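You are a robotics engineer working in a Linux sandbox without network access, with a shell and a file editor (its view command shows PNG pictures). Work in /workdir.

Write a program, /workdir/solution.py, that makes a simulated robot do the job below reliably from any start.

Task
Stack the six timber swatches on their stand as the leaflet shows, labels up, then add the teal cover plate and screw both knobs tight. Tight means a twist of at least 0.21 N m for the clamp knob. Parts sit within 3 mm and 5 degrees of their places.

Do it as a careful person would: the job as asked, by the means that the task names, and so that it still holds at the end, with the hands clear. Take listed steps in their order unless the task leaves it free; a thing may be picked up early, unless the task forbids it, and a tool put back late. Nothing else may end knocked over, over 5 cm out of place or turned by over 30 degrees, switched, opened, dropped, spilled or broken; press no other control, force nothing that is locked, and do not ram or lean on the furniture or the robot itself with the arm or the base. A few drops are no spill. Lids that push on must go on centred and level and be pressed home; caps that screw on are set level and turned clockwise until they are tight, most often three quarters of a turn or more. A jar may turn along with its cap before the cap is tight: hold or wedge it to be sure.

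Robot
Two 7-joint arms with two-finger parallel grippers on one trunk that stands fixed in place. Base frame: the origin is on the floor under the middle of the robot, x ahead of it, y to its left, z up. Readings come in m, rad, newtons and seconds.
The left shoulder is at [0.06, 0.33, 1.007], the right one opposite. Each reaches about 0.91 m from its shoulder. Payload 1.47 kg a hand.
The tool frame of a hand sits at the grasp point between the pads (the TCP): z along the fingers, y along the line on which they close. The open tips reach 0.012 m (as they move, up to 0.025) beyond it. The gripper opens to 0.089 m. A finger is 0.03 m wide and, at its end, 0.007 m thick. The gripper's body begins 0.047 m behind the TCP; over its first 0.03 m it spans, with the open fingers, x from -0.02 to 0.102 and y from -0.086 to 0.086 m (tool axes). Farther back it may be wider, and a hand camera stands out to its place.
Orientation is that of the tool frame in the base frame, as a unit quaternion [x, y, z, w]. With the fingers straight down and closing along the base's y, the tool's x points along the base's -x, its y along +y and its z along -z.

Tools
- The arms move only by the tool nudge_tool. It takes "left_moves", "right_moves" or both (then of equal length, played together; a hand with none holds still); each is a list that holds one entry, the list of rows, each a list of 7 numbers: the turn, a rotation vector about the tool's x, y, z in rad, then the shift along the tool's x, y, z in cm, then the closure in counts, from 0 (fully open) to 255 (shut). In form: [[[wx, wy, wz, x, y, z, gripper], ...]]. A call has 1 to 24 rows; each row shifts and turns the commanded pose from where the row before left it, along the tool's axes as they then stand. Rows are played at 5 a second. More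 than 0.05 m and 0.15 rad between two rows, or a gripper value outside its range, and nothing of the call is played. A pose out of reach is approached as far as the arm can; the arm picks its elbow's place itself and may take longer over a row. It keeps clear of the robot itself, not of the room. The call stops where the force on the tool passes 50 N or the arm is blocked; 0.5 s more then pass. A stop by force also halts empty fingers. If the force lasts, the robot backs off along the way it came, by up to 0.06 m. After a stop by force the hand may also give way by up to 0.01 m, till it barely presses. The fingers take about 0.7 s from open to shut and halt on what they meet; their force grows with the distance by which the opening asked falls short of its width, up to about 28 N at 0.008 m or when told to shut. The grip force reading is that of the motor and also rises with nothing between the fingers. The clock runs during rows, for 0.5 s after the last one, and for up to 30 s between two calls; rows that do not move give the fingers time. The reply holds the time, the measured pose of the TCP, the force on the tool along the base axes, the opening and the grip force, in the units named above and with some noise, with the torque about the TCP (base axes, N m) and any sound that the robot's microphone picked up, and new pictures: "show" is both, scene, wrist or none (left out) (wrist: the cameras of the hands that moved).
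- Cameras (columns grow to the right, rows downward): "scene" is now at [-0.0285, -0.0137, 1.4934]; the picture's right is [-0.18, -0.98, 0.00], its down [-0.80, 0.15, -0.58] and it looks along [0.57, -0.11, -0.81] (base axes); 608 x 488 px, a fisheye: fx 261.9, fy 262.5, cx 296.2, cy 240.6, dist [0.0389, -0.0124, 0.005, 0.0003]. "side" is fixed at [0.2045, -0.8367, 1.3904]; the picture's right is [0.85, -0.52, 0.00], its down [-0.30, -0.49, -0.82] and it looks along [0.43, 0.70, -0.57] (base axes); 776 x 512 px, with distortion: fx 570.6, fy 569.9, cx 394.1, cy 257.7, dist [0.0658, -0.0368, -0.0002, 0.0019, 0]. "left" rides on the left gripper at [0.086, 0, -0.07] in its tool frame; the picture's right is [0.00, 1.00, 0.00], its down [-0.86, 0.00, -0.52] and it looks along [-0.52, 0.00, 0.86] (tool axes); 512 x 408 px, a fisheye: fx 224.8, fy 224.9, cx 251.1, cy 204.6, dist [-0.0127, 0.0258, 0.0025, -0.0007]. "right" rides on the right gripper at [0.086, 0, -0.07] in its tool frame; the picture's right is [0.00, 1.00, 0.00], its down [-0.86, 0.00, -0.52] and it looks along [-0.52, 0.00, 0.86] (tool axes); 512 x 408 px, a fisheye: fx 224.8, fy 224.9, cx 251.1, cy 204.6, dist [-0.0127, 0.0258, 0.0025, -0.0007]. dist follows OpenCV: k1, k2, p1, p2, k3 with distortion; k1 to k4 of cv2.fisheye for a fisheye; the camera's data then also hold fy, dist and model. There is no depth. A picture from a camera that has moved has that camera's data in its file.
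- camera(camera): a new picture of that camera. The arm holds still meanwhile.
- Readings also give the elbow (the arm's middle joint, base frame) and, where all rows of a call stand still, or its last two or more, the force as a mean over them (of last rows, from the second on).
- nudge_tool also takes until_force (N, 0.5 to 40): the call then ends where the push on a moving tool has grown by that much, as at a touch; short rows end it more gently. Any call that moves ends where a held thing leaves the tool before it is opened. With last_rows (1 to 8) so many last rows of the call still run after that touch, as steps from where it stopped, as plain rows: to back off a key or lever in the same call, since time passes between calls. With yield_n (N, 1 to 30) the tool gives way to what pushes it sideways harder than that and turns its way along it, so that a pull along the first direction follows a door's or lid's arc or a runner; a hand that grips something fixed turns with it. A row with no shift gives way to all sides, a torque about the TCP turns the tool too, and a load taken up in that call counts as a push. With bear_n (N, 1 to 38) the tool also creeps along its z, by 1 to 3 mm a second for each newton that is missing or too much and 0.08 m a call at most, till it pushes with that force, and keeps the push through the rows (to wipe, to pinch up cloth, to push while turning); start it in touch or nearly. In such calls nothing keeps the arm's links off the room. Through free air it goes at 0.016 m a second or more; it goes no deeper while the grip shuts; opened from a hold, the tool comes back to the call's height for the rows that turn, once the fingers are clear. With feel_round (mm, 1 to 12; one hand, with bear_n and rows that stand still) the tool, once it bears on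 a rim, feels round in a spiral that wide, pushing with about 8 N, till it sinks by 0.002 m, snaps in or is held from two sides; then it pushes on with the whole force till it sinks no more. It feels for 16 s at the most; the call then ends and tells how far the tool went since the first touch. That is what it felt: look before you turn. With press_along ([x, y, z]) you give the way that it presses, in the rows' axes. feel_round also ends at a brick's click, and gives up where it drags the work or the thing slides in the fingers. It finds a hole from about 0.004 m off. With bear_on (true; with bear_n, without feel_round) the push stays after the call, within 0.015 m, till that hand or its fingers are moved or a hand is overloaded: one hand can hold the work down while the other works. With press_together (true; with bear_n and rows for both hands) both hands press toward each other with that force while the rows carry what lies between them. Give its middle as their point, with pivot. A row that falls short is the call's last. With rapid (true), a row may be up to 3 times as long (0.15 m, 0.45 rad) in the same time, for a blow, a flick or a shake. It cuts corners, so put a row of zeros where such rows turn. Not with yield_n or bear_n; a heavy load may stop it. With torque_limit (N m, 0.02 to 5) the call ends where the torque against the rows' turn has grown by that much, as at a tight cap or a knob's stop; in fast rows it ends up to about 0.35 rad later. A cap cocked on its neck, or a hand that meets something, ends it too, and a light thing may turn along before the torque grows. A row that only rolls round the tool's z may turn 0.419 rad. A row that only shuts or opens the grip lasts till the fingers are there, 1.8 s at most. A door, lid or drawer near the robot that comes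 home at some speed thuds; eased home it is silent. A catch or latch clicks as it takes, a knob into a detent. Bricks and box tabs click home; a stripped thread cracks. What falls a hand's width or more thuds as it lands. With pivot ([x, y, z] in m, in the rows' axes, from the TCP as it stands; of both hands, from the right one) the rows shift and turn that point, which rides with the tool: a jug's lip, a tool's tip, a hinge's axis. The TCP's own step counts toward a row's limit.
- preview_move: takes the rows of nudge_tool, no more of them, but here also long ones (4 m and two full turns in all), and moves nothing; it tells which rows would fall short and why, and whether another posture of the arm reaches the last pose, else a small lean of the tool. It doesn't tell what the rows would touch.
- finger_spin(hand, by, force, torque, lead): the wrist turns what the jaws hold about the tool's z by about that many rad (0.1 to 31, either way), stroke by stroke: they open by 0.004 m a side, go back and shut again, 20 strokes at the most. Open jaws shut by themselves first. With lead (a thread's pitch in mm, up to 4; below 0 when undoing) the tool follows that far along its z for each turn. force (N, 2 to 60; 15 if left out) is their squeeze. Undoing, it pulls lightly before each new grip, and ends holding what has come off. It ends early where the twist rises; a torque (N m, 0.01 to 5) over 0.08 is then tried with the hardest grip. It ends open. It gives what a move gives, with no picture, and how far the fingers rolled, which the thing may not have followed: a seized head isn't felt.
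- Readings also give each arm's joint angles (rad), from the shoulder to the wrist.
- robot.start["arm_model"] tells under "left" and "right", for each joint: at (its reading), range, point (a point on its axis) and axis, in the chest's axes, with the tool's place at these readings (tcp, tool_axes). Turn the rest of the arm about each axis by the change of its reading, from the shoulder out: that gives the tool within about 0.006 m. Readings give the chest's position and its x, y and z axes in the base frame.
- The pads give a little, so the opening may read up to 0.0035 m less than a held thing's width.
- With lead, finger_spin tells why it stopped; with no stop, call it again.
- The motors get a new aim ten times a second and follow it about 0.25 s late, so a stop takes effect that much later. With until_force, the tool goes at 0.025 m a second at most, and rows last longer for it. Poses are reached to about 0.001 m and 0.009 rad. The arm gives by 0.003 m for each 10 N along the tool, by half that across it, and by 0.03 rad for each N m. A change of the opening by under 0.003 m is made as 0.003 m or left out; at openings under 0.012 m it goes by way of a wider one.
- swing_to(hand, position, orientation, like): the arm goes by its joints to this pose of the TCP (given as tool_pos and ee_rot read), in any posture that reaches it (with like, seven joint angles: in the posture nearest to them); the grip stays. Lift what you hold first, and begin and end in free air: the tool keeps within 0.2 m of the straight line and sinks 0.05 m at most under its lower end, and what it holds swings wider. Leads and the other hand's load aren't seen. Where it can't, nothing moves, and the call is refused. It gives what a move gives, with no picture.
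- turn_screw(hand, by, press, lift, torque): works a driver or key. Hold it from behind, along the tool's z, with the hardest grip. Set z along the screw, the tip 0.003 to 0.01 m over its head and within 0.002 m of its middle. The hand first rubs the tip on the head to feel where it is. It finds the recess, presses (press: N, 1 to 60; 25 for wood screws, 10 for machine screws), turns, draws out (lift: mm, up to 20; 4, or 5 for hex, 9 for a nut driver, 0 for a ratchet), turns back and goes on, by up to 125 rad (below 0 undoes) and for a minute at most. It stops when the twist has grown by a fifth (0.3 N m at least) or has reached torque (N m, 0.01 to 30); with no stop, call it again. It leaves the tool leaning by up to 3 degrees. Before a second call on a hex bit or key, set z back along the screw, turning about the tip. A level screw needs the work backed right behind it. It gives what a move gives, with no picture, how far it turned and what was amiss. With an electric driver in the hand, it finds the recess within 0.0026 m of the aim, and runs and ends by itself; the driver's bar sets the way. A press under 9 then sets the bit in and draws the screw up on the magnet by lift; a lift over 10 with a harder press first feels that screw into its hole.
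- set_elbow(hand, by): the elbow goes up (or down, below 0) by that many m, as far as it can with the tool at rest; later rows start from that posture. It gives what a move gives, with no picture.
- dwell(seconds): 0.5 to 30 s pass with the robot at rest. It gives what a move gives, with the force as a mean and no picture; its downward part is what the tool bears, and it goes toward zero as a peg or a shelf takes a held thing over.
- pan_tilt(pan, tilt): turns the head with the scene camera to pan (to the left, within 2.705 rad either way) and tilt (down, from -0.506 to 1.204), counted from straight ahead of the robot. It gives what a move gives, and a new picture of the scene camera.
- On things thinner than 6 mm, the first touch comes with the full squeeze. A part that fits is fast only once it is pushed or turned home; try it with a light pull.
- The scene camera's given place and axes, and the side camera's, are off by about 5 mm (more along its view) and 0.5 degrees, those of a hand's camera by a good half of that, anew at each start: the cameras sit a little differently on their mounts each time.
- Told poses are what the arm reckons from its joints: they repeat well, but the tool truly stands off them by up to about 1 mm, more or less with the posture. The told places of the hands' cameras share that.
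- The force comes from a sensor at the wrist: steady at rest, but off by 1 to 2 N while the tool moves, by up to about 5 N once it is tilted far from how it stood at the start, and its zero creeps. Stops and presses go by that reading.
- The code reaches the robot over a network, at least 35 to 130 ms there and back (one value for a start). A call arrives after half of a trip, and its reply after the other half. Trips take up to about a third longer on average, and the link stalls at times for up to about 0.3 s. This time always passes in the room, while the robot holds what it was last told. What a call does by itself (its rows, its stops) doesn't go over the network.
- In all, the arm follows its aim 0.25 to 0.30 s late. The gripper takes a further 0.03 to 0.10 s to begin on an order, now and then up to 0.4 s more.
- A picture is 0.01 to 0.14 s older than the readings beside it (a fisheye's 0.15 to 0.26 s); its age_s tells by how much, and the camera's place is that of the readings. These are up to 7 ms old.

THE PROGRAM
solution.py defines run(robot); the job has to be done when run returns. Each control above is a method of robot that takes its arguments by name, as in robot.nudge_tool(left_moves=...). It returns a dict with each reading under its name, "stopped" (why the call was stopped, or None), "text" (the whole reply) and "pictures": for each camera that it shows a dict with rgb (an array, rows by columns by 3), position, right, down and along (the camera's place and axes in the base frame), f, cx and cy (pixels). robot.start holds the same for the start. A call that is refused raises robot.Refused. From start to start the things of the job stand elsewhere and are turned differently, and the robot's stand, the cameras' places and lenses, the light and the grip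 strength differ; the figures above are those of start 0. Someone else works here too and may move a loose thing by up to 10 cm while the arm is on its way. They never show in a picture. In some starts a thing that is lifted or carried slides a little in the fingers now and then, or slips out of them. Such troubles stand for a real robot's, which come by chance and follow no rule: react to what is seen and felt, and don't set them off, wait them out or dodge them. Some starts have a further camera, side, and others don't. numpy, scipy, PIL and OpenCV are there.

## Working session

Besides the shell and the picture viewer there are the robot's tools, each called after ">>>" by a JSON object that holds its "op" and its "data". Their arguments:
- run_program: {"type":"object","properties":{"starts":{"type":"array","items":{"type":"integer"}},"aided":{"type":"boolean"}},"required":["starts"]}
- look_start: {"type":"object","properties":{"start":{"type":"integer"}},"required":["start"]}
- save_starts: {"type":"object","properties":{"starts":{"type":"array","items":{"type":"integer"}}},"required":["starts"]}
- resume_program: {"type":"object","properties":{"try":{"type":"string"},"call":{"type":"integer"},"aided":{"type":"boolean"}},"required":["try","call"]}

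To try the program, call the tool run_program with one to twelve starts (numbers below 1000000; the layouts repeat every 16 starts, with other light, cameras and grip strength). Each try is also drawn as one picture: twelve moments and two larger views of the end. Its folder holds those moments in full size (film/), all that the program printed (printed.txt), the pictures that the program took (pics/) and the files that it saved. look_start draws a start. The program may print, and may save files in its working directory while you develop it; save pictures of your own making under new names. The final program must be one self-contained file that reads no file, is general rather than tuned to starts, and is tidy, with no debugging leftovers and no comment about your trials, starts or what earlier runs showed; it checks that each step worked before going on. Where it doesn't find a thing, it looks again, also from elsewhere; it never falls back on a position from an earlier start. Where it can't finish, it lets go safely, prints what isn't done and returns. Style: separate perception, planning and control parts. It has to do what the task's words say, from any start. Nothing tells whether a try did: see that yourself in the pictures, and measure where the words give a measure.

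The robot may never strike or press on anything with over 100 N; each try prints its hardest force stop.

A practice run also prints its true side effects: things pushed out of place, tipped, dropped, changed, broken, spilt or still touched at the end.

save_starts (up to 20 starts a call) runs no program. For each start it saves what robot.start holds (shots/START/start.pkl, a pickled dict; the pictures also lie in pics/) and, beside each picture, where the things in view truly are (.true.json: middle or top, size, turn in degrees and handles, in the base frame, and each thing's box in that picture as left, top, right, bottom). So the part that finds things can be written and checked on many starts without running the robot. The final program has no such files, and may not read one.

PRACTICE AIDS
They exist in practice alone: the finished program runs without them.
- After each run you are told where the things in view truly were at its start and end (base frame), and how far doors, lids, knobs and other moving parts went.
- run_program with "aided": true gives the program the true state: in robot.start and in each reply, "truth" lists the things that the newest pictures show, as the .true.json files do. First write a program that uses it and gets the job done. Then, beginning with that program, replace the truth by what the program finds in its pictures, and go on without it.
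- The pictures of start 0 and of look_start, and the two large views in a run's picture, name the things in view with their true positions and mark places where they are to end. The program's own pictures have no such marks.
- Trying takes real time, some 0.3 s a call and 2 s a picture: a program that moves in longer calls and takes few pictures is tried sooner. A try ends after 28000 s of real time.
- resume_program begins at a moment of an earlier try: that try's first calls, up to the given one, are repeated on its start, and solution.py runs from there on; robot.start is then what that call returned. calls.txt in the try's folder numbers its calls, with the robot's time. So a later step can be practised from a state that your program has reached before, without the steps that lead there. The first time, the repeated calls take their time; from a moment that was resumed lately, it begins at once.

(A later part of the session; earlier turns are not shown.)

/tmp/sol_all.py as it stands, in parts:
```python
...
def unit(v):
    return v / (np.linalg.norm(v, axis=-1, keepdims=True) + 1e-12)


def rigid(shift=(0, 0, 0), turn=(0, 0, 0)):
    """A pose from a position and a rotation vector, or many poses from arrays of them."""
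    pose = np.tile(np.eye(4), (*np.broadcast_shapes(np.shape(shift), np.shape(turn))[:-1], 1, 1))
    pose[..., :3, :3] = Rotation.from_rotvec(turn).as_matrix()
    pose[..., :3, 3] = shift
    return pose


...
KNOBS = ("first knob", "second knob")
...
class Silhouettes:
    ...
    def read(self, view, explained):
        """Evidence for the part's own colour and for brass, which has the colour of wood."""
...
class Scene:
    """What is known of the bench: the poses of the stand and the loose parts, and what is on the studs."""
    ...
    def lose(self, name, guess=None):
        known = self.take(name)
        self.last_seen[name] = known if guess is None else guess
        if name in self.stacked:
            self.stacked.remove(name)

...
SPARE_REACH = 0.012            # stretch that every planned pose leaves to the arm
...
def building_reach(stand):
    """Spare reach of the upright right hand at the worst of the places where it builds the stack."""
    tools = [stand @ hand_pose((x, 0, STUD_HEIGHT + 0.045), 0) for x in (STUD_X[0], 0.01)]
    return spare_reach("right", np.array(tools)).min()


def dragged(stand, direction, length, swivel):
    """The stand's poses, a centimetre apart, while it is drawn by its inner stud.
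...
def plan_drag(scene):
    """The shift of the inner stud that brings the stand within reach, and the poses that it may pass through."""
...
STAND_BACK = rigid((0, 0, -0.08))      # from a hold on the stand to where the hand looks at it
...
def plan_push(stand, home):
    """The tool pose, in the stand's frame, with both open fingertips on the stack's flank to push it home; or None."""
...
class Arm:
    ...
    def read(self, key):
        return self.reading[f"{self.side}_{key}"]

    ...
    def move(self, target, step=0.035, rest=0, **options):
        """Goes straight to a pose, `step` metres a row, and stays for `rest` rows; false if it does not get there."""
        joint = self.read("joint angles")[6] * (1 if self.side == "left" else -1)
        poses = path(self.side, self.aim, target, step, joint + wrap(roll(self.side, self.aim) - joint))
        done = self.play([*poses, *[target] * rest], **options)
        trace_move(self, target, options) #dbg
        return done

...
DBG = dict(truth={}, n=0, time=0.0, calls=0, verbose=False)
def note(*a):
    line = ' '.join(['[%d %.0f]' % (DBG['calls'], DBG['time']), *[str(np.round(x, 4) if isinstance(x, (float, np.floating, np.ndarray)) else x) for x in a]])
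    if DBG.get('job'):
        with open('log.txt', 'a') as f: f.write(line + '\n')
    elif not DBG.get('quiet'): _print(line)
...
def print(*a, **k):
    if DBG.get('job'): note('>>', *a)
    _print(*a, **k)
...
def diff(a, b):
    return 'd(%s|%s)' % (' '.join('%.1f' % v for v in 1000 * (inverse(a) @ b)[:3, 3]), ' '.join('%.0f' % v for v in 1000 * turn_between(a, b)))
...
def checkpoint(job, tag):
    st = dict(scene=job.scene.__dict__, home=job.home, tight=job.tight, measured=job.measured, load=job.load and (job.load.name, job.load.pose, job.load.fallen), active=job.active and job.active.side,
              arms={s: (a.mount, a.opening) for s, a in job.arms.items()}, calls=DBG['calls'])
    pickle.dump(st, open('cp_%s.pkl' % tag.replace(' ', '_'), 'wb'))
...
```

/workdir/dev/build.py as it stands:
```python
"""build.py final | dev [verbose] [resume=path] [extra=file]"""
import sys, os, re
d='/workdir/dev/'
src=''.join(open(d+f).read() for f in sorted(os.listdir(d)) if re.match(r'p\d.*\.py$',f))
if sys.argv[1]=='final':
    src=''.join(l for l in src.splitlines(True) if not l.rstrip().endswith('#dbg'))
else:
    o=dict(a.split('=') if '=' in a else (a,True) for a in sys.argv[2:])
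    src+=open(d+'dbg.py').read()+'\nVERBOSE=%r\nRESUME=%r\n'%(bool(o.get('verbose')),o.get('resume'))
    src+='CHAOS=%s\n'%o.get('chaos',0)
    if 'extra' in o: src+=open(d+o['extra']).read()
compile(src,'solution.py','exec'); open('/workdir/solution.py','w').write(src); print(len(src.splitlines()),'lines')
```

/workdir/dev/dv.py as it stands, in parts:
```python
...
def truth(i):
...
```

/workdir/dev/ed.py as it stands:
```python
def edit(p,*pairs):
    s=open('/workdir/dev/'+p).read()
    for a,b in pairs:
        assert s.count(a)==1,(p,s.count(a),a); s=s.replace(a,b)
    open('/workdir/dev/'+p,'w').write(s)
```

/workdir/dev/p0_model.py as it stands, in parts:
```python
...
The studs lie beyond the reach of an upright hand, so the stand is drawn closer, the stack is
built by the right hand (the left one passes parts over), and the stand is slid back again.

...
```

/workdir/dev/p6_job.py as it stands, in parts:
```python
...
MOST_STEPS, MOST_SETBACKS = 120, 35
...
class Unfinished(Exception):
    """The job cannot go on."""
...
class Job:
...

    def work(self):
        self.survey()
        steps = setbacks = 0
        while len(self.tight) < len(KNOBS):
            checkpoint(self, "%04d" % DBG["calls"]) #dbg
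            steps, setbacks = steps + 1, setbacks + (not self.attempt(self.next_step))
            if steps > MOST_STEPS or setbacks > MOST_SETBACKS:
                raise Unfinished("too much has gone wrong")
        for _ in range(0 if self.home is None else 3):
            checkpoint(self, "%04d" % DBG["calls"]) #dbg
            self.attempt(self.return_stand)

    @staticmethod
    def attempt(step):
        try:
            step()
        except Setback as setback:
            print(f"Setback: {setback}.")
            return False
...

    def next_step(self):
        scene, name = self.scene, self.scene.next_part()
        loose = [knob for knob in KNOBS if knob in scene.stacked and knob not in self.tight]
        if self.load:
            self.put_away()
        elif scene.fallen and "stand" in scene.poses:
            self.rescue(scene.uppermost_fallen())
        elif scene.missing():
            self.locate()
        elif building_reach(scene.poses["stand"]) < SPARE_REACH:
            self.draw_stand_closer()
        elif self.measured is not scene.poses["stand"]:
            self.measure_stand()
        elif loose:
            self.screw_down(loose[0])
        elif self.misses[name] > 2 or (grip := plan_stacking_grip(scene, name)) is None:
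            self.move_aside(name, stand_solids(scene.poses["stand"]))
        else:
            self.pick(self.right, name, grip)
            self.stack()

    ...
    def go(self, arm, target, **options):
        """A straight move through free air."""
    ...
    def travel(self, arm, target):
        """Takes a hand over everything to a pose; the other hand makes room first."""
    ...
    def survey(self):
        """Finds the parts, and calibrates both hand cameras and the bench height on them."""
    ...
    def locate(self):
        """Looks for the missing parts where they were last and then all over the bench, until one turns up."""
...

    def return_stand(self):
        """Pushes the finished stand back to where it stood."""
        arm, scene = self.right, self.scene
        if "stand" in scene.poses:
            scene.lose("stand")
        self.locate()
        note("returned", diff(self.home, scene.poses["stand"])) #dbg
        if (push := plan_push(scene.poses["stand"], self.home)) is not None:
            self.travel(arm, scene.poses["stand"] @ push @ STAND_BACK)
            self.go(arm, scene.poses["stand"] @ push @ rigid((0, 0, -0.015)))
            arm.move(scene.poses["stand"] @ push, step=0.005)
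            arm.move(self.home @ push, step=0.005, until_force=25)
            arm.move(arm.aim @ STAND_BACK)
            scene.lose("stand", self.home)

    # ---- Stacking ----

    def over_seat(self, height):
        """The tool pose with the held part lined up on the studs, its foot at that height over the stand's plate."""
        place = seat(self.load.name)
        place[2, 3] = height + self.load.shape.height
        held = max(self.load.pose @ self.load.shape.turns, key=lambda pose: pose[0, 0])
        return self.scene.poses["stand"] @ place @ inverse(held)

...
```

```bash
cd /workdir/dev; for s in 207 203 200; do echo == $s; P='X |felt|BLOCKED|lowered|track' W=130 ./L 025_start$s 82 ; done
```

```text
== 207
[95 174] X ipe -1.5414 -0.1122 -0.0085
[98 178] BLOCKED ipe 89.8586
[99 191] felt 0.001 12.0022 [ 2.1082 -0.2532] [0.5, -0.3, -1.5] 
[100 196] X ipe 0.7987 -0.2697 -0.0018
[106 205] BLOCKED ipe 91.6007
[107 213] felt 0.002 24.2099 [1.8672 1.3562] [1.7, -1.6, -0.9] 
[108 216] lowered ipe 3.9564 [-1.5, -1.7, 1.0]
[111 219] lowered ipe 0.3121 [-0.6, -0.5, 0.0]
[116 225] track d(-0.2 0.1 0.4|-1 0 0) 1
[151 282] X teak 0.4434 -0.8403 0.0012
[155 287] BLOCKED teak 92.9415
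[156 299] felt 0.002 12.5199 [0.627  0.9238] [-0.2, -0.1, -1.5] 
[157 304] X teak 1.309 0.2288 0.0009
[163 313] BLOCKED teak 93.467
[164 323] felt 0.002 13.0274 [0.0455 2.0234] [0.2, 1.8, -1.3] 
[165 324] lowered teak 0.1632 [-1.7, 1.4, 3.0]
[170 330] track d(0.2 0.1 -0.1|0 0 0) 1
[205 382] X cedar -0.6554 1.1999 -0.0047
[210 391] BLOCKED cedar 80.2904
[211 401] felt 0.001 23.8765 [1.2045 0.3651] [-0.7, -0.5, -0.3] stopped in row 1 (right hand): it sank and bears again, or is held
[212 406] X cedar -0.6197 0.1874 -0.0023
[219 420] lowered cedar 0.4045 [-0.4, 0.0, -0.3]
[224 426] track d(0.0 0.1 0.1|-0 0 1) 1
[263 490] X oak 0.2278 0.7549 0.006
[267 497] BLOCKED oak 79.3158
[268 519] felt 0.001 35.476 [0.7044 0.4935] [-2.3, 0.3, 2.4] 
[269 523] X oak -0.1954 1.0151 0.0115
[273 529] BLOCKED oak 92.0927
[274 538] felt 0.002 36.1853 [0.142  0.6673] [-1.0, 0.2, 0.0] stopped in row 1 (right hand): it sank and bears again, or is held f
[275 539] lowered oak 0.1853 [-0.8, -0.1, -0.4]
[280 546] track d(-0.1 -0.1 0.1|-0 0 -0) 1
[317 605] X larch 1.2588 -0.3134 0.001
[320 610] BLOCKED larch 93.6915
[321 617] felt 0.002 48.4821 [0.7937 1.8381] [-0.5, -0.3, -0.5] stopped in row 1 (right hand): it sank and bears again, or is held
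[322 621] X larch -0.1132 0.6672 0.0113
[326 630] lowered larch 0.025 [-0.4, -0.1, -0.5]
[331 635] track d(-0.1 -0.0 -0.0|-0 0 -0) 1
[346 658] X pine -0.6244 -0.0622 0.003
[349 665] BLOCKED pine 79.51
[350 670] felt 0.001 59.9177 [0.599  1.6466] [-0.9, 0.0, -0.5] stopped in row 1 (right hand): it sank and bears again, or is held 
[351 673] X pine 0.1931 -1.1583 0.01
[354 677] BLOCKED pine 93.2533
[355 684] felt 0.002 60.2537 [2.1047 1.0563] [-0.7, 0.1, -1.1] stopped in row 1 (right hand): it sank and bears again, or is held 
[356 685] lowered pine 0.1537 [-2.6, -0.6, 3.3]
[361 691] track d(-0.2 -0.2 0.1|-0 0 0) 1
[376 710] X cover 1.0482 0.2661 -0.001
[382 719] BLOCKED cover 93.185
[383 723] felt 0.002 79.9876 [0.1643 1.2669] [-0.6, 0.6, -0.3] stopped in row 1 (right hand): it sank and bears again, or is held 
[384 728] felt 0.001 71.8856 [0.7633 1.2713] [-0.6, 0.3, -0.6] stopped in row 1 (right hand): it sank and bears again, or is held 
[385 730] X cover 1.1142 0.46 0.0085
[391 739] BLOCKED cover 93.6594
[392 744] felt 0.002 80.3601 [1.0403 1.455 ] [-0.9, 0.4, -0.3] stopped in row 1 (right hand): it sank and bears again, or is held 
[393 750] felt 0.001 72.4603 [0.4393 1.6592] [-1.3, 0.7, -0.4] stopped in row 1 (right hand): it sank and bears again, or is held 
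[394 750] lowered cover 0.4603 [-3.3, -0.5, 3.2]
[399 756] track d(-0.1 -0.0 -0.1|-0 0 0) 1
== 203
[101 194] X ipe -1.5414 -0.1122 -0.0085
[106 203] BLOCKED ipe 80.3431
[107 220] felt 0.001 0.6224 [ 1.3803 -0.8355] [-1.0, -1.0, 1.8] 
[109 227] X ipe 0.7987 -0.2697 -0.0018
[115 240] lowered ipe 0.5184 [0.3, 0.0, -0.5]
[120 246] track d(-0.1 -0.1 0.1|0 0 0) 1
[173 334] X teak 0.4434 -0.8403 0.0012
[177 340] BLOCKED teak 94.2453
[178 350] felt 0.002 19.243 [0.7137 1.1372] [-0.6, -1.4, 3.3] 
[179 355] X teak 1.309 0.2288 0.0009
[185 368] lowered teak 1.0883 [0.4, 0.1, -0.2]
[190 374] track d(0.1 0.2 0.1|0 0 -0) 1
[206 396] X cedar -0.6554 1.1999 -0.0047
[211 405] BLOCKED cedar 79.737
[212 413] felt 0.001 23.0873 [ 0.4838 -0.332 ] [0.1, 0.7, 0.0] stopped in row 1 (right hand): it sank and bears again, or is held 
[213 418] X cedar -0.6197 0.1874 -0.0023
[219 430] lowered cedar -0.2094 [-1.0, 0.8, 3.6]
[224 436] track d(0.5 -0.1 -0.0|-0 0 0) 1
[261 496] X oak 0.2278 0.7549 0.006
[264 501] BLOCKED oak 80.014
[265 508] felt 0.001 35.9477 [-0.2998  0.679 ] [0.4, 0.4, -0.1] stopped in row 1 (right hand): it sank and bears again, or is held
[266 512] X oak -0.1954 1.0151 0.0115
[270 518] BLOCKED oak 92.4245
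[271 525] felt 0.002 35.8759 [-0.6683 -0.3236] [0.2, 0.3, -0.1] stopped in row 1 (right hand): it sank and bears again, or is held
[272 526] lowered oak -0.1243 [-1.8, -0.4, 3.8]
[277 532] track d(0.0 0.0 0.0|0 0 -0) 1
[314 588] X larch 1.2588 -0.3134 0.001
[317 593] BLOCKED larch 93.3661
[318 602] felt 0.002 47.8689 [-0.3     2.2327] [0.1, 0.6, 0.1] stopped in row 1 (right hand): it sank and bears again, or is held 
[319 605] X larch -0.1132 0.6672 0.0113
[326 618] lowered larch 0.5611 [-0.1, 0.6, 0.0]
[331 623] track d(-0.1 0.2 -0.0|-0 0 0) 1
[346 646] X pine -0.6244 -0.0622 0.003
[353 659] X pine 0.1931 -1.1583 0.01
[357 665] BLOCKED pine 85.9389
[358 677] felt 0.001 60.3796 [0.8962 2.0298] [0.6, 0.3, -0.3] stopped in row 1 (right hand): it sank and bears again, or is held f
[359 678] lowered pine 0.3796 [0.5, 0.4, 0.0]
[364 684] track d(0.4 -0.1 0.1|-0 0 0) 1
[379 709] X cover 1.0482 0.2661 -0.001
[385 718] BLOCKED cover 92.9617
[386 723] felt 0.002 79.7629 [0.0392 1.5536] [0.6, 0.5, -0.1] stopped in row 1 (right hand): it sank and bears again, or is held f
[387 727] felt 0.001 71.6628 [0.0337 1.8561] [0.3, 0.8, 0.1] stopped in row 1 (right hand): it sank and bears again, or is held fr
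[388 729] X cover 1.1142 0.46 0.0085
[391 733] BLOCKED cover 92.9612
[392 738] felt 0.002 79.8618 [-0.1054  1.4842] [0.6, 0.5, 0.1] stopped in row 1 (right hand): it sank and bears again, or is held 
[393 742] felt 0.001 71.5621 [-0.1111  1.7866] [0.7, 0.6, -0.4] stopped in row 1 (right hand): it sank and bears again, or is held
[394 742] lowered cover -0.4379 [-0.5, 0.1, 2.2]
[399 748] track d(-0.0 0.0 0.1|-0 0 -0) 1
== 200
[82 191] lowered ipe 0.616 [0.0, 0.1, 1.2]
[87 197] track d(-0.1 -0.0 -0.0|0 0 1) 1
[126 262] X teak 0.4434 -0.8403 0.0012
[132 273] BLOCKED teak 80.3383
[133 282] felt 0.001 11.163 [0.5256 1.2533] [-1.4, -1.1, 2.3] 
[134 287] X teak 1.309 0.2288 0.0009
[140 296] BLOCKED teak 92.8673
[141 305] felt 0.002 17.8627 [0.2595 0.9515] [-0.6, -0.2, -0.3] 
[142 306] lowered teak 1.0776 [-0.9, -0.3, 1.1]
[147 312] track d(0.3 -0.2 -0.1|-0 0 0) 1
[162 337] X cedar -0.6554 1.1999 -0.0047
[168 346] BLOCKED cedar 92.4592
[169 354] felt 0.002 24.1647 [-0.45   -0.7951] [-0.2, 0.4, 5.0] 
[170 359] X cedar -0.6197 0.1874 -0.0023
[177 374] lowered cedar 0.5034 [-1.0, 0.1, 1.6]
[182 379] track d(-0.3 -0.3 -0.1|-0 -0 0) 1
[222 445] X oak 0.2278 0.7549 0.006
[228 454] BLOCKED oak 91.644
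[229 464] felt 0.002 35.78 [-1.8509 -0.2713] [0.4, 0.2, 1.5] stopped in row 1 (right hand): it sank and bears again, or is held fr
[230 468] X oak -0.1954 1.0151 0.0115
[235 476] BLOCKED oak 91.9789
[236 489] felt 0.002 36.3693 [-2.5818 -0.2505] [0.4, -0.1, 1.9] stopped in row 1 (right hand): it sank and bears again, or is held
[237 490] lowered oak 0.3693 [0.1, -0.2, 1.4]
[242 496] track d(-0.0 -0.0 -0.2|0 0 0) 1
[280 559] X larch 1.2588 -0.3134 0.001
[286 568] BLOCKED larch 93.0019
[287 576] felt 0.002 48.0674 [0.375  1.8551] [0.1, -0.6, 1.1] stopped in row 1 (right hand): it sank and bears again, or is held f
[288 580] X larch -0.1132 0.6672 0.0113
[294 589] BLOCKED larch 84.6072
[295 596] felt 0.001 48.3791 [-0.7575 -0.4322] [0.0, -0.1, 1.0] stopped in row 1 (right hand): it sank and bears again, or is held
[296 597] lowered larch 0.2751 [-2.0, -1.0, 4.8]
[301 603] track d(0.2 0.3 0.1|0 0 0) 1
[316 627] X pine -0.6244 -0.0622 0.003
[321 635] BLOCKED pine 91.7524
[322 642] felt 0.002 60.1395 [-0.3629 -0.2491] [-0.5, -0.5, 1.5] stopped in row 1 (right hand): it sank and bears again, or is hel
[323 645] X pine 0.1931 -1.1583 0.01
[326 649] BLOCKED pine 92.4343
[327 670] felt 0.002 60.1222 [0.7391 0.1641] [-2.2, 0.1, 4.9] 
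[328 670] lowered pine 0.136 [-1.9, 0.4, 8.2]
[333 676] track d(0.1 -0.1 -0.2|-0 0 0) 1
[349 702] X cover 1.0482 0.2661 -0.001
[355 711] BLOCKED cover 93.0083
[356 717] felt 0.002 72.1093 [-0.4746  1.0139] [-0.4, -0.7, 0.9] stopped in row 1 (right hand): it sank and bears again, or is hel
[357 719] X cover 1.1142 0.46 0.0085
[361 725] BLOCKED cover 92.8355
[362 730] felt 0.002 79.8376 [-0.3665  1.1061] [-1.1, 0.1, 0.4] stopped in row 1 (right hand): it sank and bears again, or is held
[363 734] felt 0.001 71.838 [-0.6729  1.2075] [-1.0, 0.0, 1.6] stopped in row 1 (right hand): it sank and bears again, or is held 
[364 735] lowered cover -0.1622 [-2.0, -0.8, 5.3]
[369 741] track d(-0.2 -0.0 -0.1|-1 0 0) 1
```

```bash
cd /workdir/dev; python - <<'E'
from ed import edit
s=open('p6_job.py').read()
a=s.index('    def return_stand('); b=s.index('    # ---- Stacking ----')
s=s[:a]+'''    def return_stand(self):
        """Pushes the finished stand back until it is seen to be about where it stood."""
        arm, scene = self.right, self.scene
        scene.lose("stand")
        for _ in range(3):
            self.locate()
            stand = scene.poses["stand"]
            note("returned", diff(self.home, stand)) #dbg
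            if (push := plan_push(stand, self.home)) is None:
                return
            self.travel(arm, stand @ push @ STAND_BACK)
            self.go(arm, stand @ push @ rigid((0, 0, -0.015)))
            arm.move(stand @ push, step=0.005)
            arm.move(self.home @ push, step=0.005, until_force=25)
            arm.move(arm.aim @ STAND_BACK)
            scene.lose("stand", self.home)

'''+s[b:]
a=s.index('    def work(self):'); b=s.index('    def next_step(')
s=s[:a]+'''    def work(self):
        self.survey()
        steps = setbacks = 0
        while len(self.tight) < len(KNOBS):
            checkpoint(self, "%04d" % DBG["calls"]) #dbg
            if steps > MOST_STEPS or setbacks > MOST_SETBACKS:
                raise Unfinished("too much has gone wrong")
            steps += 1
            try:
                self.next_step()
            except Setback as setback:
                print(f"Setback: {setback}.")
                setbacks += 1
        checkpoint(self, "%04d" % DBG["calls"]) #dbg
        if self.home is not None:
            self.return_stand()

'''+s[b:]
open('p6_job.py','w').write(s)
E
cat > t29.py <<'E'
from dv import *
for i in range(16):
    sc=Scene(); sc.poses=truth(i); st=sc.poses['stand']
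    if building_reach(st)>SPARE_REACH: print(i,'no drag'); continue
    shift,_=plan_drag(sc); e=dragged(st,unit(shift),np.linalg.norm(shift),.6)[-1]
    print(i,diff(st,e),plan_push(e,st) is not None)
E
python t29.py; grep -h "returned" ../runs/02[123]*/log.txt | awk '!s[$1]++' | cut -c1-70 | head -50
```

```text
0 d(-10.8 -43.4 0.0|0 0 162) True
1 d(-2.2 -44.3 0.0|0 0 167) True
2 d(-34.7 -64.7 0.0|0 0 231) True
3 d(25.4 -57.3 0.0|0 0 226) True
4 d(35.4 -91.3 0.0|0 0 362) True
5 d(24.3 -94.5 0.0|0 0 367) True
6 d(-27.0 -67.5 0.0|0 0 243) True
7 d(11.8 -51.9 0.0|0 0 200) True
8 d(8.2 -43.6 0.0|0 0 167) True
9 d(-15.9 -42.3 0.0|0 0 156) True
10 d(19.1 -40.7 0.0|0 0 159) True
11 d(-4.6 -80.0 0.0|0 0 298) True
12 d(-12.1 -52.3 0.0|0 0 194) True
13 d(-11.1 -52.5 0.0|0 0 195) True
14 d(42.3 -69.3 0.0|0 0 280) True
15 d(7.1 -70.5 0.0|0 0 269) True
[751 1618] returned d(0.0 0.0 0.0|-0 -1 0) d(20.2 -38.2 0.0|0 -1 132)
[764 1639] returned d(0.0 0.0 0.0|-0 -1 0) d(2.5 0.7 -0.3|-0 -1 -1)
[657 1337] returned d(0.0 0.0 0.0|-0 -0 0) d(-10.1 -31.2 0.1|0 -0 155)
[670 1361] returned d(0.0 0.0 0.0|-0 -0 0) d(-10.3 -26.3 0.5|-0 -0 142
[681 1383] returned d(0.0 0.0 0.0|-0 -0 0) d(-7.8 -5.3 0.4|-0 -0 57)
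[864 1835] returned d(-0.0 0.0 0.0|-0 -0 0) d(12.5 -41.9 0.0|-0 -1 147
[877 1854] returned d(-0.0 0.0 0.0|-0 -0 0) d(7.1 -28.2 0.4|-0 -1 90)
[888 1873] returned d(-0.0 0.0 0.0|-0 -0 0) d(-0.8 2.0 0.4|-0 -1 -8)
[750 1532] returned d(-2.8 -19.9 -0.1|-0 -1 0) d(-11.0 -79.7 -0.3|-0 -
[763 1555] returned d(-4.2 -19.4 -0.1|-0 -1 0) d(-14.1 -64.5 -0.4|-0 -
[774 1576] returned d(-7.8 -16.5 -0.0|-0 -1 0) d(-10.5 -22.0 -0.0|-0 -
[677 1498] returned d(-6.0 -12.4 -0.0|-1 -0 0) d(-24.0 -49.7 -0.1|-0 -
[679 1503] returned d(-6.0 -12.4 -0.0|-1 -0 0) d(-24.0 -49.7 -0.1|-0 -
[683 1507] returned d(-6.0 -12.4 -0.0|-1 -0 0) d(-24.0 -49.7 -0.1|-0 -
[685 1508] returned d(-6.0 -12.4 -0.0|-1 -0 0) d(-24.0 -49.7 -0.1|-0 -
[687 1510] returned d(-6.0 -12.4 -0.0|-1 -0 0) d(-24.0 -49.7 -0.1|-0 -
[689 1512] returned d(-6.0 -12.4 -0.0|-1 -0 0) d(-24.0 -49.7 -0.1|-0 -
[691 1514] returned d(-6.0 -12.4 -0.0|-1 -0 0) d(-24.0 -49.7 -0.1|-0 -
[693 1516] returned d(-6.0 -12.4 -0.0|-1 -0 0) d(-24.0 -49.7 -0.1|-0 -
[695 1518] returned d(-6.0 -12.4 -0.0|-1 -0 0) d(-24.0 -49.7 -0.1|-0 -
[697 1520] returned d(-6.0 -12.4 -0.0|-1 -0 0) d(-24.0 -49.7 -0.1|-0 -
[699 1521] returned d(-6.0 -12.4 -0.0|-1 -0 0) d(-24.0 -49.7 -0.1|-0 -
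[701 1523] returned d(-6.0 -12.4 -0.0|-1 -0 0) d(-24.0 -49.7 -0.1|-0 -
[703 1525] returned d(-6.0 -12.4 -0.0|-1 -0 0) d(-24.0 -49.7 -0.1|-0 -
[705 1527] returned d(-6.0 -12.4 -0.0|-1 -0 0) d(-24.0 -49.7 -0.1|-0 -
[707 1528] returned d(-6.0 -12.4 -0.0|-1 -0 0) d(-24.0 -49.7 -0.1|-0 -
[709 1530] returned d(-6.0 -12.4 -0.0|-1 -0 0) d(-24.0 -49.7 -0.1|-0 -
[711 1532] returned d(-6.0 -12.4 -0.0|-1 -0 0) d(-24.0 -49.7 -0.1|-0 -
[713 1534] returned d(-6.0 -12.4 -0.0|-1 -0 0) d(-24.0 -49.7 -0.1|-0 -
[715 1535] returned d(-6.0 -12.4 -0.0|-1 -0 0) d(-24.0 -49.7 -0.1|-0 -
[717 1537] returned d(-6.0 -12.4 -0.0|-1 -0 0) d(-24.0 -49.7 -0.1|-0 -
[719 1540] returned d(-6.0 -12.4 -0.0|-1 -0 0) d(-24.0 -49.7 -0.1|-0 -
[721 1542] returned d(-6.0 -12.4 -0.0|-1 -0 0) d(-24.0 -49.7 -0.1|-0 -
[723 1544] returned d(-6.0 -12.4 -0.0|-1 -0 0) d(-24.0 -49.7 -0.1|-0 -
[725 1546] returned d(-6.0 -12.4 -0.0|-1 -0 0) d(-24.0 -49.7 -0.1|-0 -
[727 1548] returned d(-6.0 -12.4 -0.0|-1 -0 0) d(-24.0 -49.7 -0.1|-0 -
[729 1550] returned d(-6.0 -12.4 -0.0|-1 -0 0) d(-24.0 -49.7 -0.1|-0 -
[731 1553] returned d(-6.0 -12.4 -0.0|-1 -0 0) d(-24.0 -49.7 -0.1|-0 -
[733 1555] returned d(-6.0 -12.4 -0.0|-1 -0 0) d(-24.0 -49.7 -0.1|-0 -
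[735 1557] returned d(-6.0 -12.4 -0.0|-1 -0 0) d(-24.0 -49.7 -0.1|-0 -
[512 1214] returned d(-24.1 -50.2 0.1|-0 -0 239)
[524 1234] returned d(-23.0 -29.0 0.1|-1 -0 40)
[495 1159] returned d(-24.4 -48.1 -0.2|0 -1 243)
[507 1179] returned d(-22.5 -28.0 -0.3|0 -1 35)
[621 1291] returned d(20.5 -76.0 -0.0|0 -1 275)
[634 1310] returned d(4.7 -17.2 0.3|-0 -1 -2)
[698 1431] returned d(-5.2 -52.4 -0.5|-0 -0 204)
[548 1192] returned d(-30.8 -64.1 0.3|-0 -1 295)
[560 1216] returned d(-28.7 -42.8 0.1|-0 -1 58)
[510 1189] returned d(13.9 -47.2 0.0|-0 -1 150)
```

```bash
cd /workdir/dev; python - <<'E'
from ed import edit
edit('p0_model.py',("and the stand is slid back again.","and the stand is pushed back again."))
edit('p6_job.py',('''KNOBS if name not in self.scene.stacked] + \\''','''KNOBS if name not in self.scene.stacked] + \\'''))
E
python build.py final; cd /workdir; python - <<'E'
import ast,re,collections
src=open('solution.py').read(); t=ast.parse(src)
names=collections.Counter(re.findall(r'[A-Za-z_]\w*',re.sub(r'#.*','',src)))
for n in ast.walk(t):
    if isinstance(n,(ast.FunctionDef,ast.ClassDef)) and names[n.name]<2: print('unused',n.name)
    if isinstance(n,ast.FunctionDef):
        st={x.id for x in ast.walk(n) if isinstance(x,ast.Name) and isinstance(x.ctx,ast.Store)}|{a.arg for a in n.args.args}
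        ld={x.id for x in ast.walk(n) if isinstance(x,ast.Name) and isinstance(x.ctx,ast.Load)}
        u=st-ld-{'_','self'}
        if u: print('unused local',n.name,u)
for n in t.body:
    if isinstance(n,ast.Assign):
        for x in ast.walk(n.targets[0]):
            if isinstance(x,ast.Name) and names[x.id]<2: print('unused const',x.id)
import builtins
defined={x.id for x in ast.walk(t) if isinstance(x,ast.Name) and isinstance(x.ctx,ast.Store)}|{n.name for n in ast.walk(t) if isinstance(n,(ast.FunctionDef,ast.ClassDef))}|{a.arg for a in ast.walk(t) if isinstance(a,ast.arg)}|{(a.asname or a.name) for n in ast.walk(t) if isinstance(n,(ast.Import,ast.ImportFrom)) for a in n.names}|{h.name for h in ast.walk(t) if isinstance(h,ast.ExceptHandler)}
print('undefined',{x.id for x in ast.walk(t) if isinstance(x,ast.Name)}-defined-set(dir(builtins)))
L=[len(l) for l in src.splitlines()]; print(len(L),max(L),sum(l>120 for l in L))
E
grep -n "dbg\|note(\|DBG\|pickle\|open(\|truth" solution.py; awk 'length>120 {print NR": "length": "$0}' solution.py
```

```text
2015 lines
unused run
undefined set()
2015 132 33
266: 125:             solids.append((pose, np.array([-0.018, half - 0.002, tip - 0.06]), np.array([0.018, half + 0.014, tip + 0.002])))
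267: 129:             solids.append((pose, np.array([-0.02, min(half, 0.02) - 0.004, -0.07]), np.array([0.02, half + 0.035, tip - 0.038])))
355: 128:     names = np.array(["side", "label end", "side", "hole end"])[sides] if len(shape.outline) == 4 else np.full(len(top), "side")
381: 123:             groups += [(axis + sign * across, np.tile(UP, (len(axis), 1)), np.full(len(axis), "stud")) for sign in (1, -1)]
477: 130:         placed = {name: level((*poses[name][:2, 3] + (dx, dy), bench + step[6] + SHAPES[name].height), yaw_of(poses[name]) + turn)
598: 129:     body = prism_surface(0.91 * shape.outline, -0.001, shape.undercut - shape.height + 0.001, 0.0045)    # blur thins dark things
659: 123:         poses = rigid(random.choice(self.likely_places(120), 3 * count), random.uniform(0, 2 * np.pi, (3 * count, 1)) * UP)
687: 126:         guesses = [max((refined(shape.turned(pose, end * UP)) for pose in guesses for end in (0, np.pi)), key=Fit.merit).pose]
688: 122:     faces = [fit_shape(shape, shape.turned(guesses[0], (side, 0, 0)), views, FALLEN, None, solids) for side in (0, np.pi)]
795: 122:         holes = apply(inverse(self.poses["stand"]) @ pose, [(x, 0, -SHAPES[name].height / 2) for x in SHAPES[name].holes])
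832: 124:         return free.support() > fit.support() + 0.08 and (tilt_of(free.pose) > 0.05 or (free.pose - fit.pose)[2, 3] > 0.004)
849: 126:         fits = [self.refit("stand", view, stand, 0.012) for view in views if stand is not None and view.range_to(stand) < 0.3]
899: 123:         return fit_shape(SHAPES[name], stand @ seat(name), [view], spread, search, [*self.solids((name,), stand), *hidden])
912: 121:         return fit.pose if shown and distance(fit.pose, place) < 0.003 and fit.pose[2, 3] > place[2, 3] - 0.003 else None
941: 126:         return fit.pose if fit.support() > 0.75 and fit.count(*LENGTHWISE) >= 15 and fit.support(*LENGTHWISE) > 0.65 else None
1053: 124:     fingers = [(x, side * (gap / 2 + y), tip - back) for x in (-FINGER_HALF_WIDTH, 0, FINGER_HALF_WIDTH) for side in (-1, 1)
1057: 127:     wrist = [(x, y, z) for z, radius in ((-0.14, 0.052), (-HAND_LENGTH, WRIST_OFFSET + 0.052)) for x, y in polygon(radius, 12)]
1146: 125:             grip = shifted(facing, shape.middle + point) @ rigid(turn=(0, lean, 0)) @ rigid((0, 0, depth - tip_reach(width)))
1147: 132:             if apply(pose @ grip, hand)[:, 2].min() > bench + 0.001 and clearance(apply(grip, hand), [solid(shape, np.eye(4))]) > 0:
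1175: 122:     sideways, lean = ATTITUDES[:, 2] @ grip[:, 1], np.arctan2(ATTITUDES[:, 2] @ grip[:, 0], -ATTITUDES[:, 2] @ grip[:, 2])
1176: 125:     poses = shifted(ATTITUDES[(np.abs(sideways) < 0.6) & (lean > -0.44) & (lean < 1.5)], shape.middle) @ rigid(-shape.middle)
1193: 121:         spots = (grid[:, None] @ np.array([level((0, 0, scene.bench + shape.height), yaw_of(pose) + s) for s in swings]))
1242: 128:     free &= (depth_inside(scene.outline, carried(ends, shape.rims)).min(-1) > 0.005) & (np.linalg.norm(shifts, axis=-1) > 0.015)
1401: 122:         place = dict(position=target[:3, 3].tolist(), orientation=Rotation.from_matrix(target[:3, :3]).as_quat().tolist())
1403: 125:             self.follow(self.robot.swing_to(hand=self.side, like=plain_posture(self.side, target).tolist(), **place), target)
1625: 122:             return [looks_at(self.scene.last_seen[name]) for name in self.scene.missing() if name in self.scene.last_seen]
1659: 122:         if name not in scene.poses or fallen != (name in scene.fallen) or distance(before, scene.poses[name]) > 0.012 or \
1791: 122:         if earlier is not None and distance(earlier, now) < 0.0012 and np.linalg.norm(turn_between(earlier, now)) < 0.008:
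1792: 123:             scene.poses["stand"] = earlier @ rigid(0.3 * (inverse(earlier) @ now)[:3, 3], 0.3 * turn_between(earlier, now))
1892: 122:         """Gets the held layer over the stud tips and past the shoulders below them; wide circles would drag the stand."""
1939: 125:         return level((*knob[:2, 3], max(knob[2, 3], self.scene.place_of(name)[2, 3]) + 0.0018), yaw) @ grip_at(KNOB, 0, 0, 0)
1942: 124:         """Looks at a knob on its stud, from farther up if the hand shades it; returns its pose and the way it has to go."""
2015: 123:     print("Not done: " + "; ".join(job.undone()) + "." if job.undone() else "The stack is built and both knobs are tight.")
```

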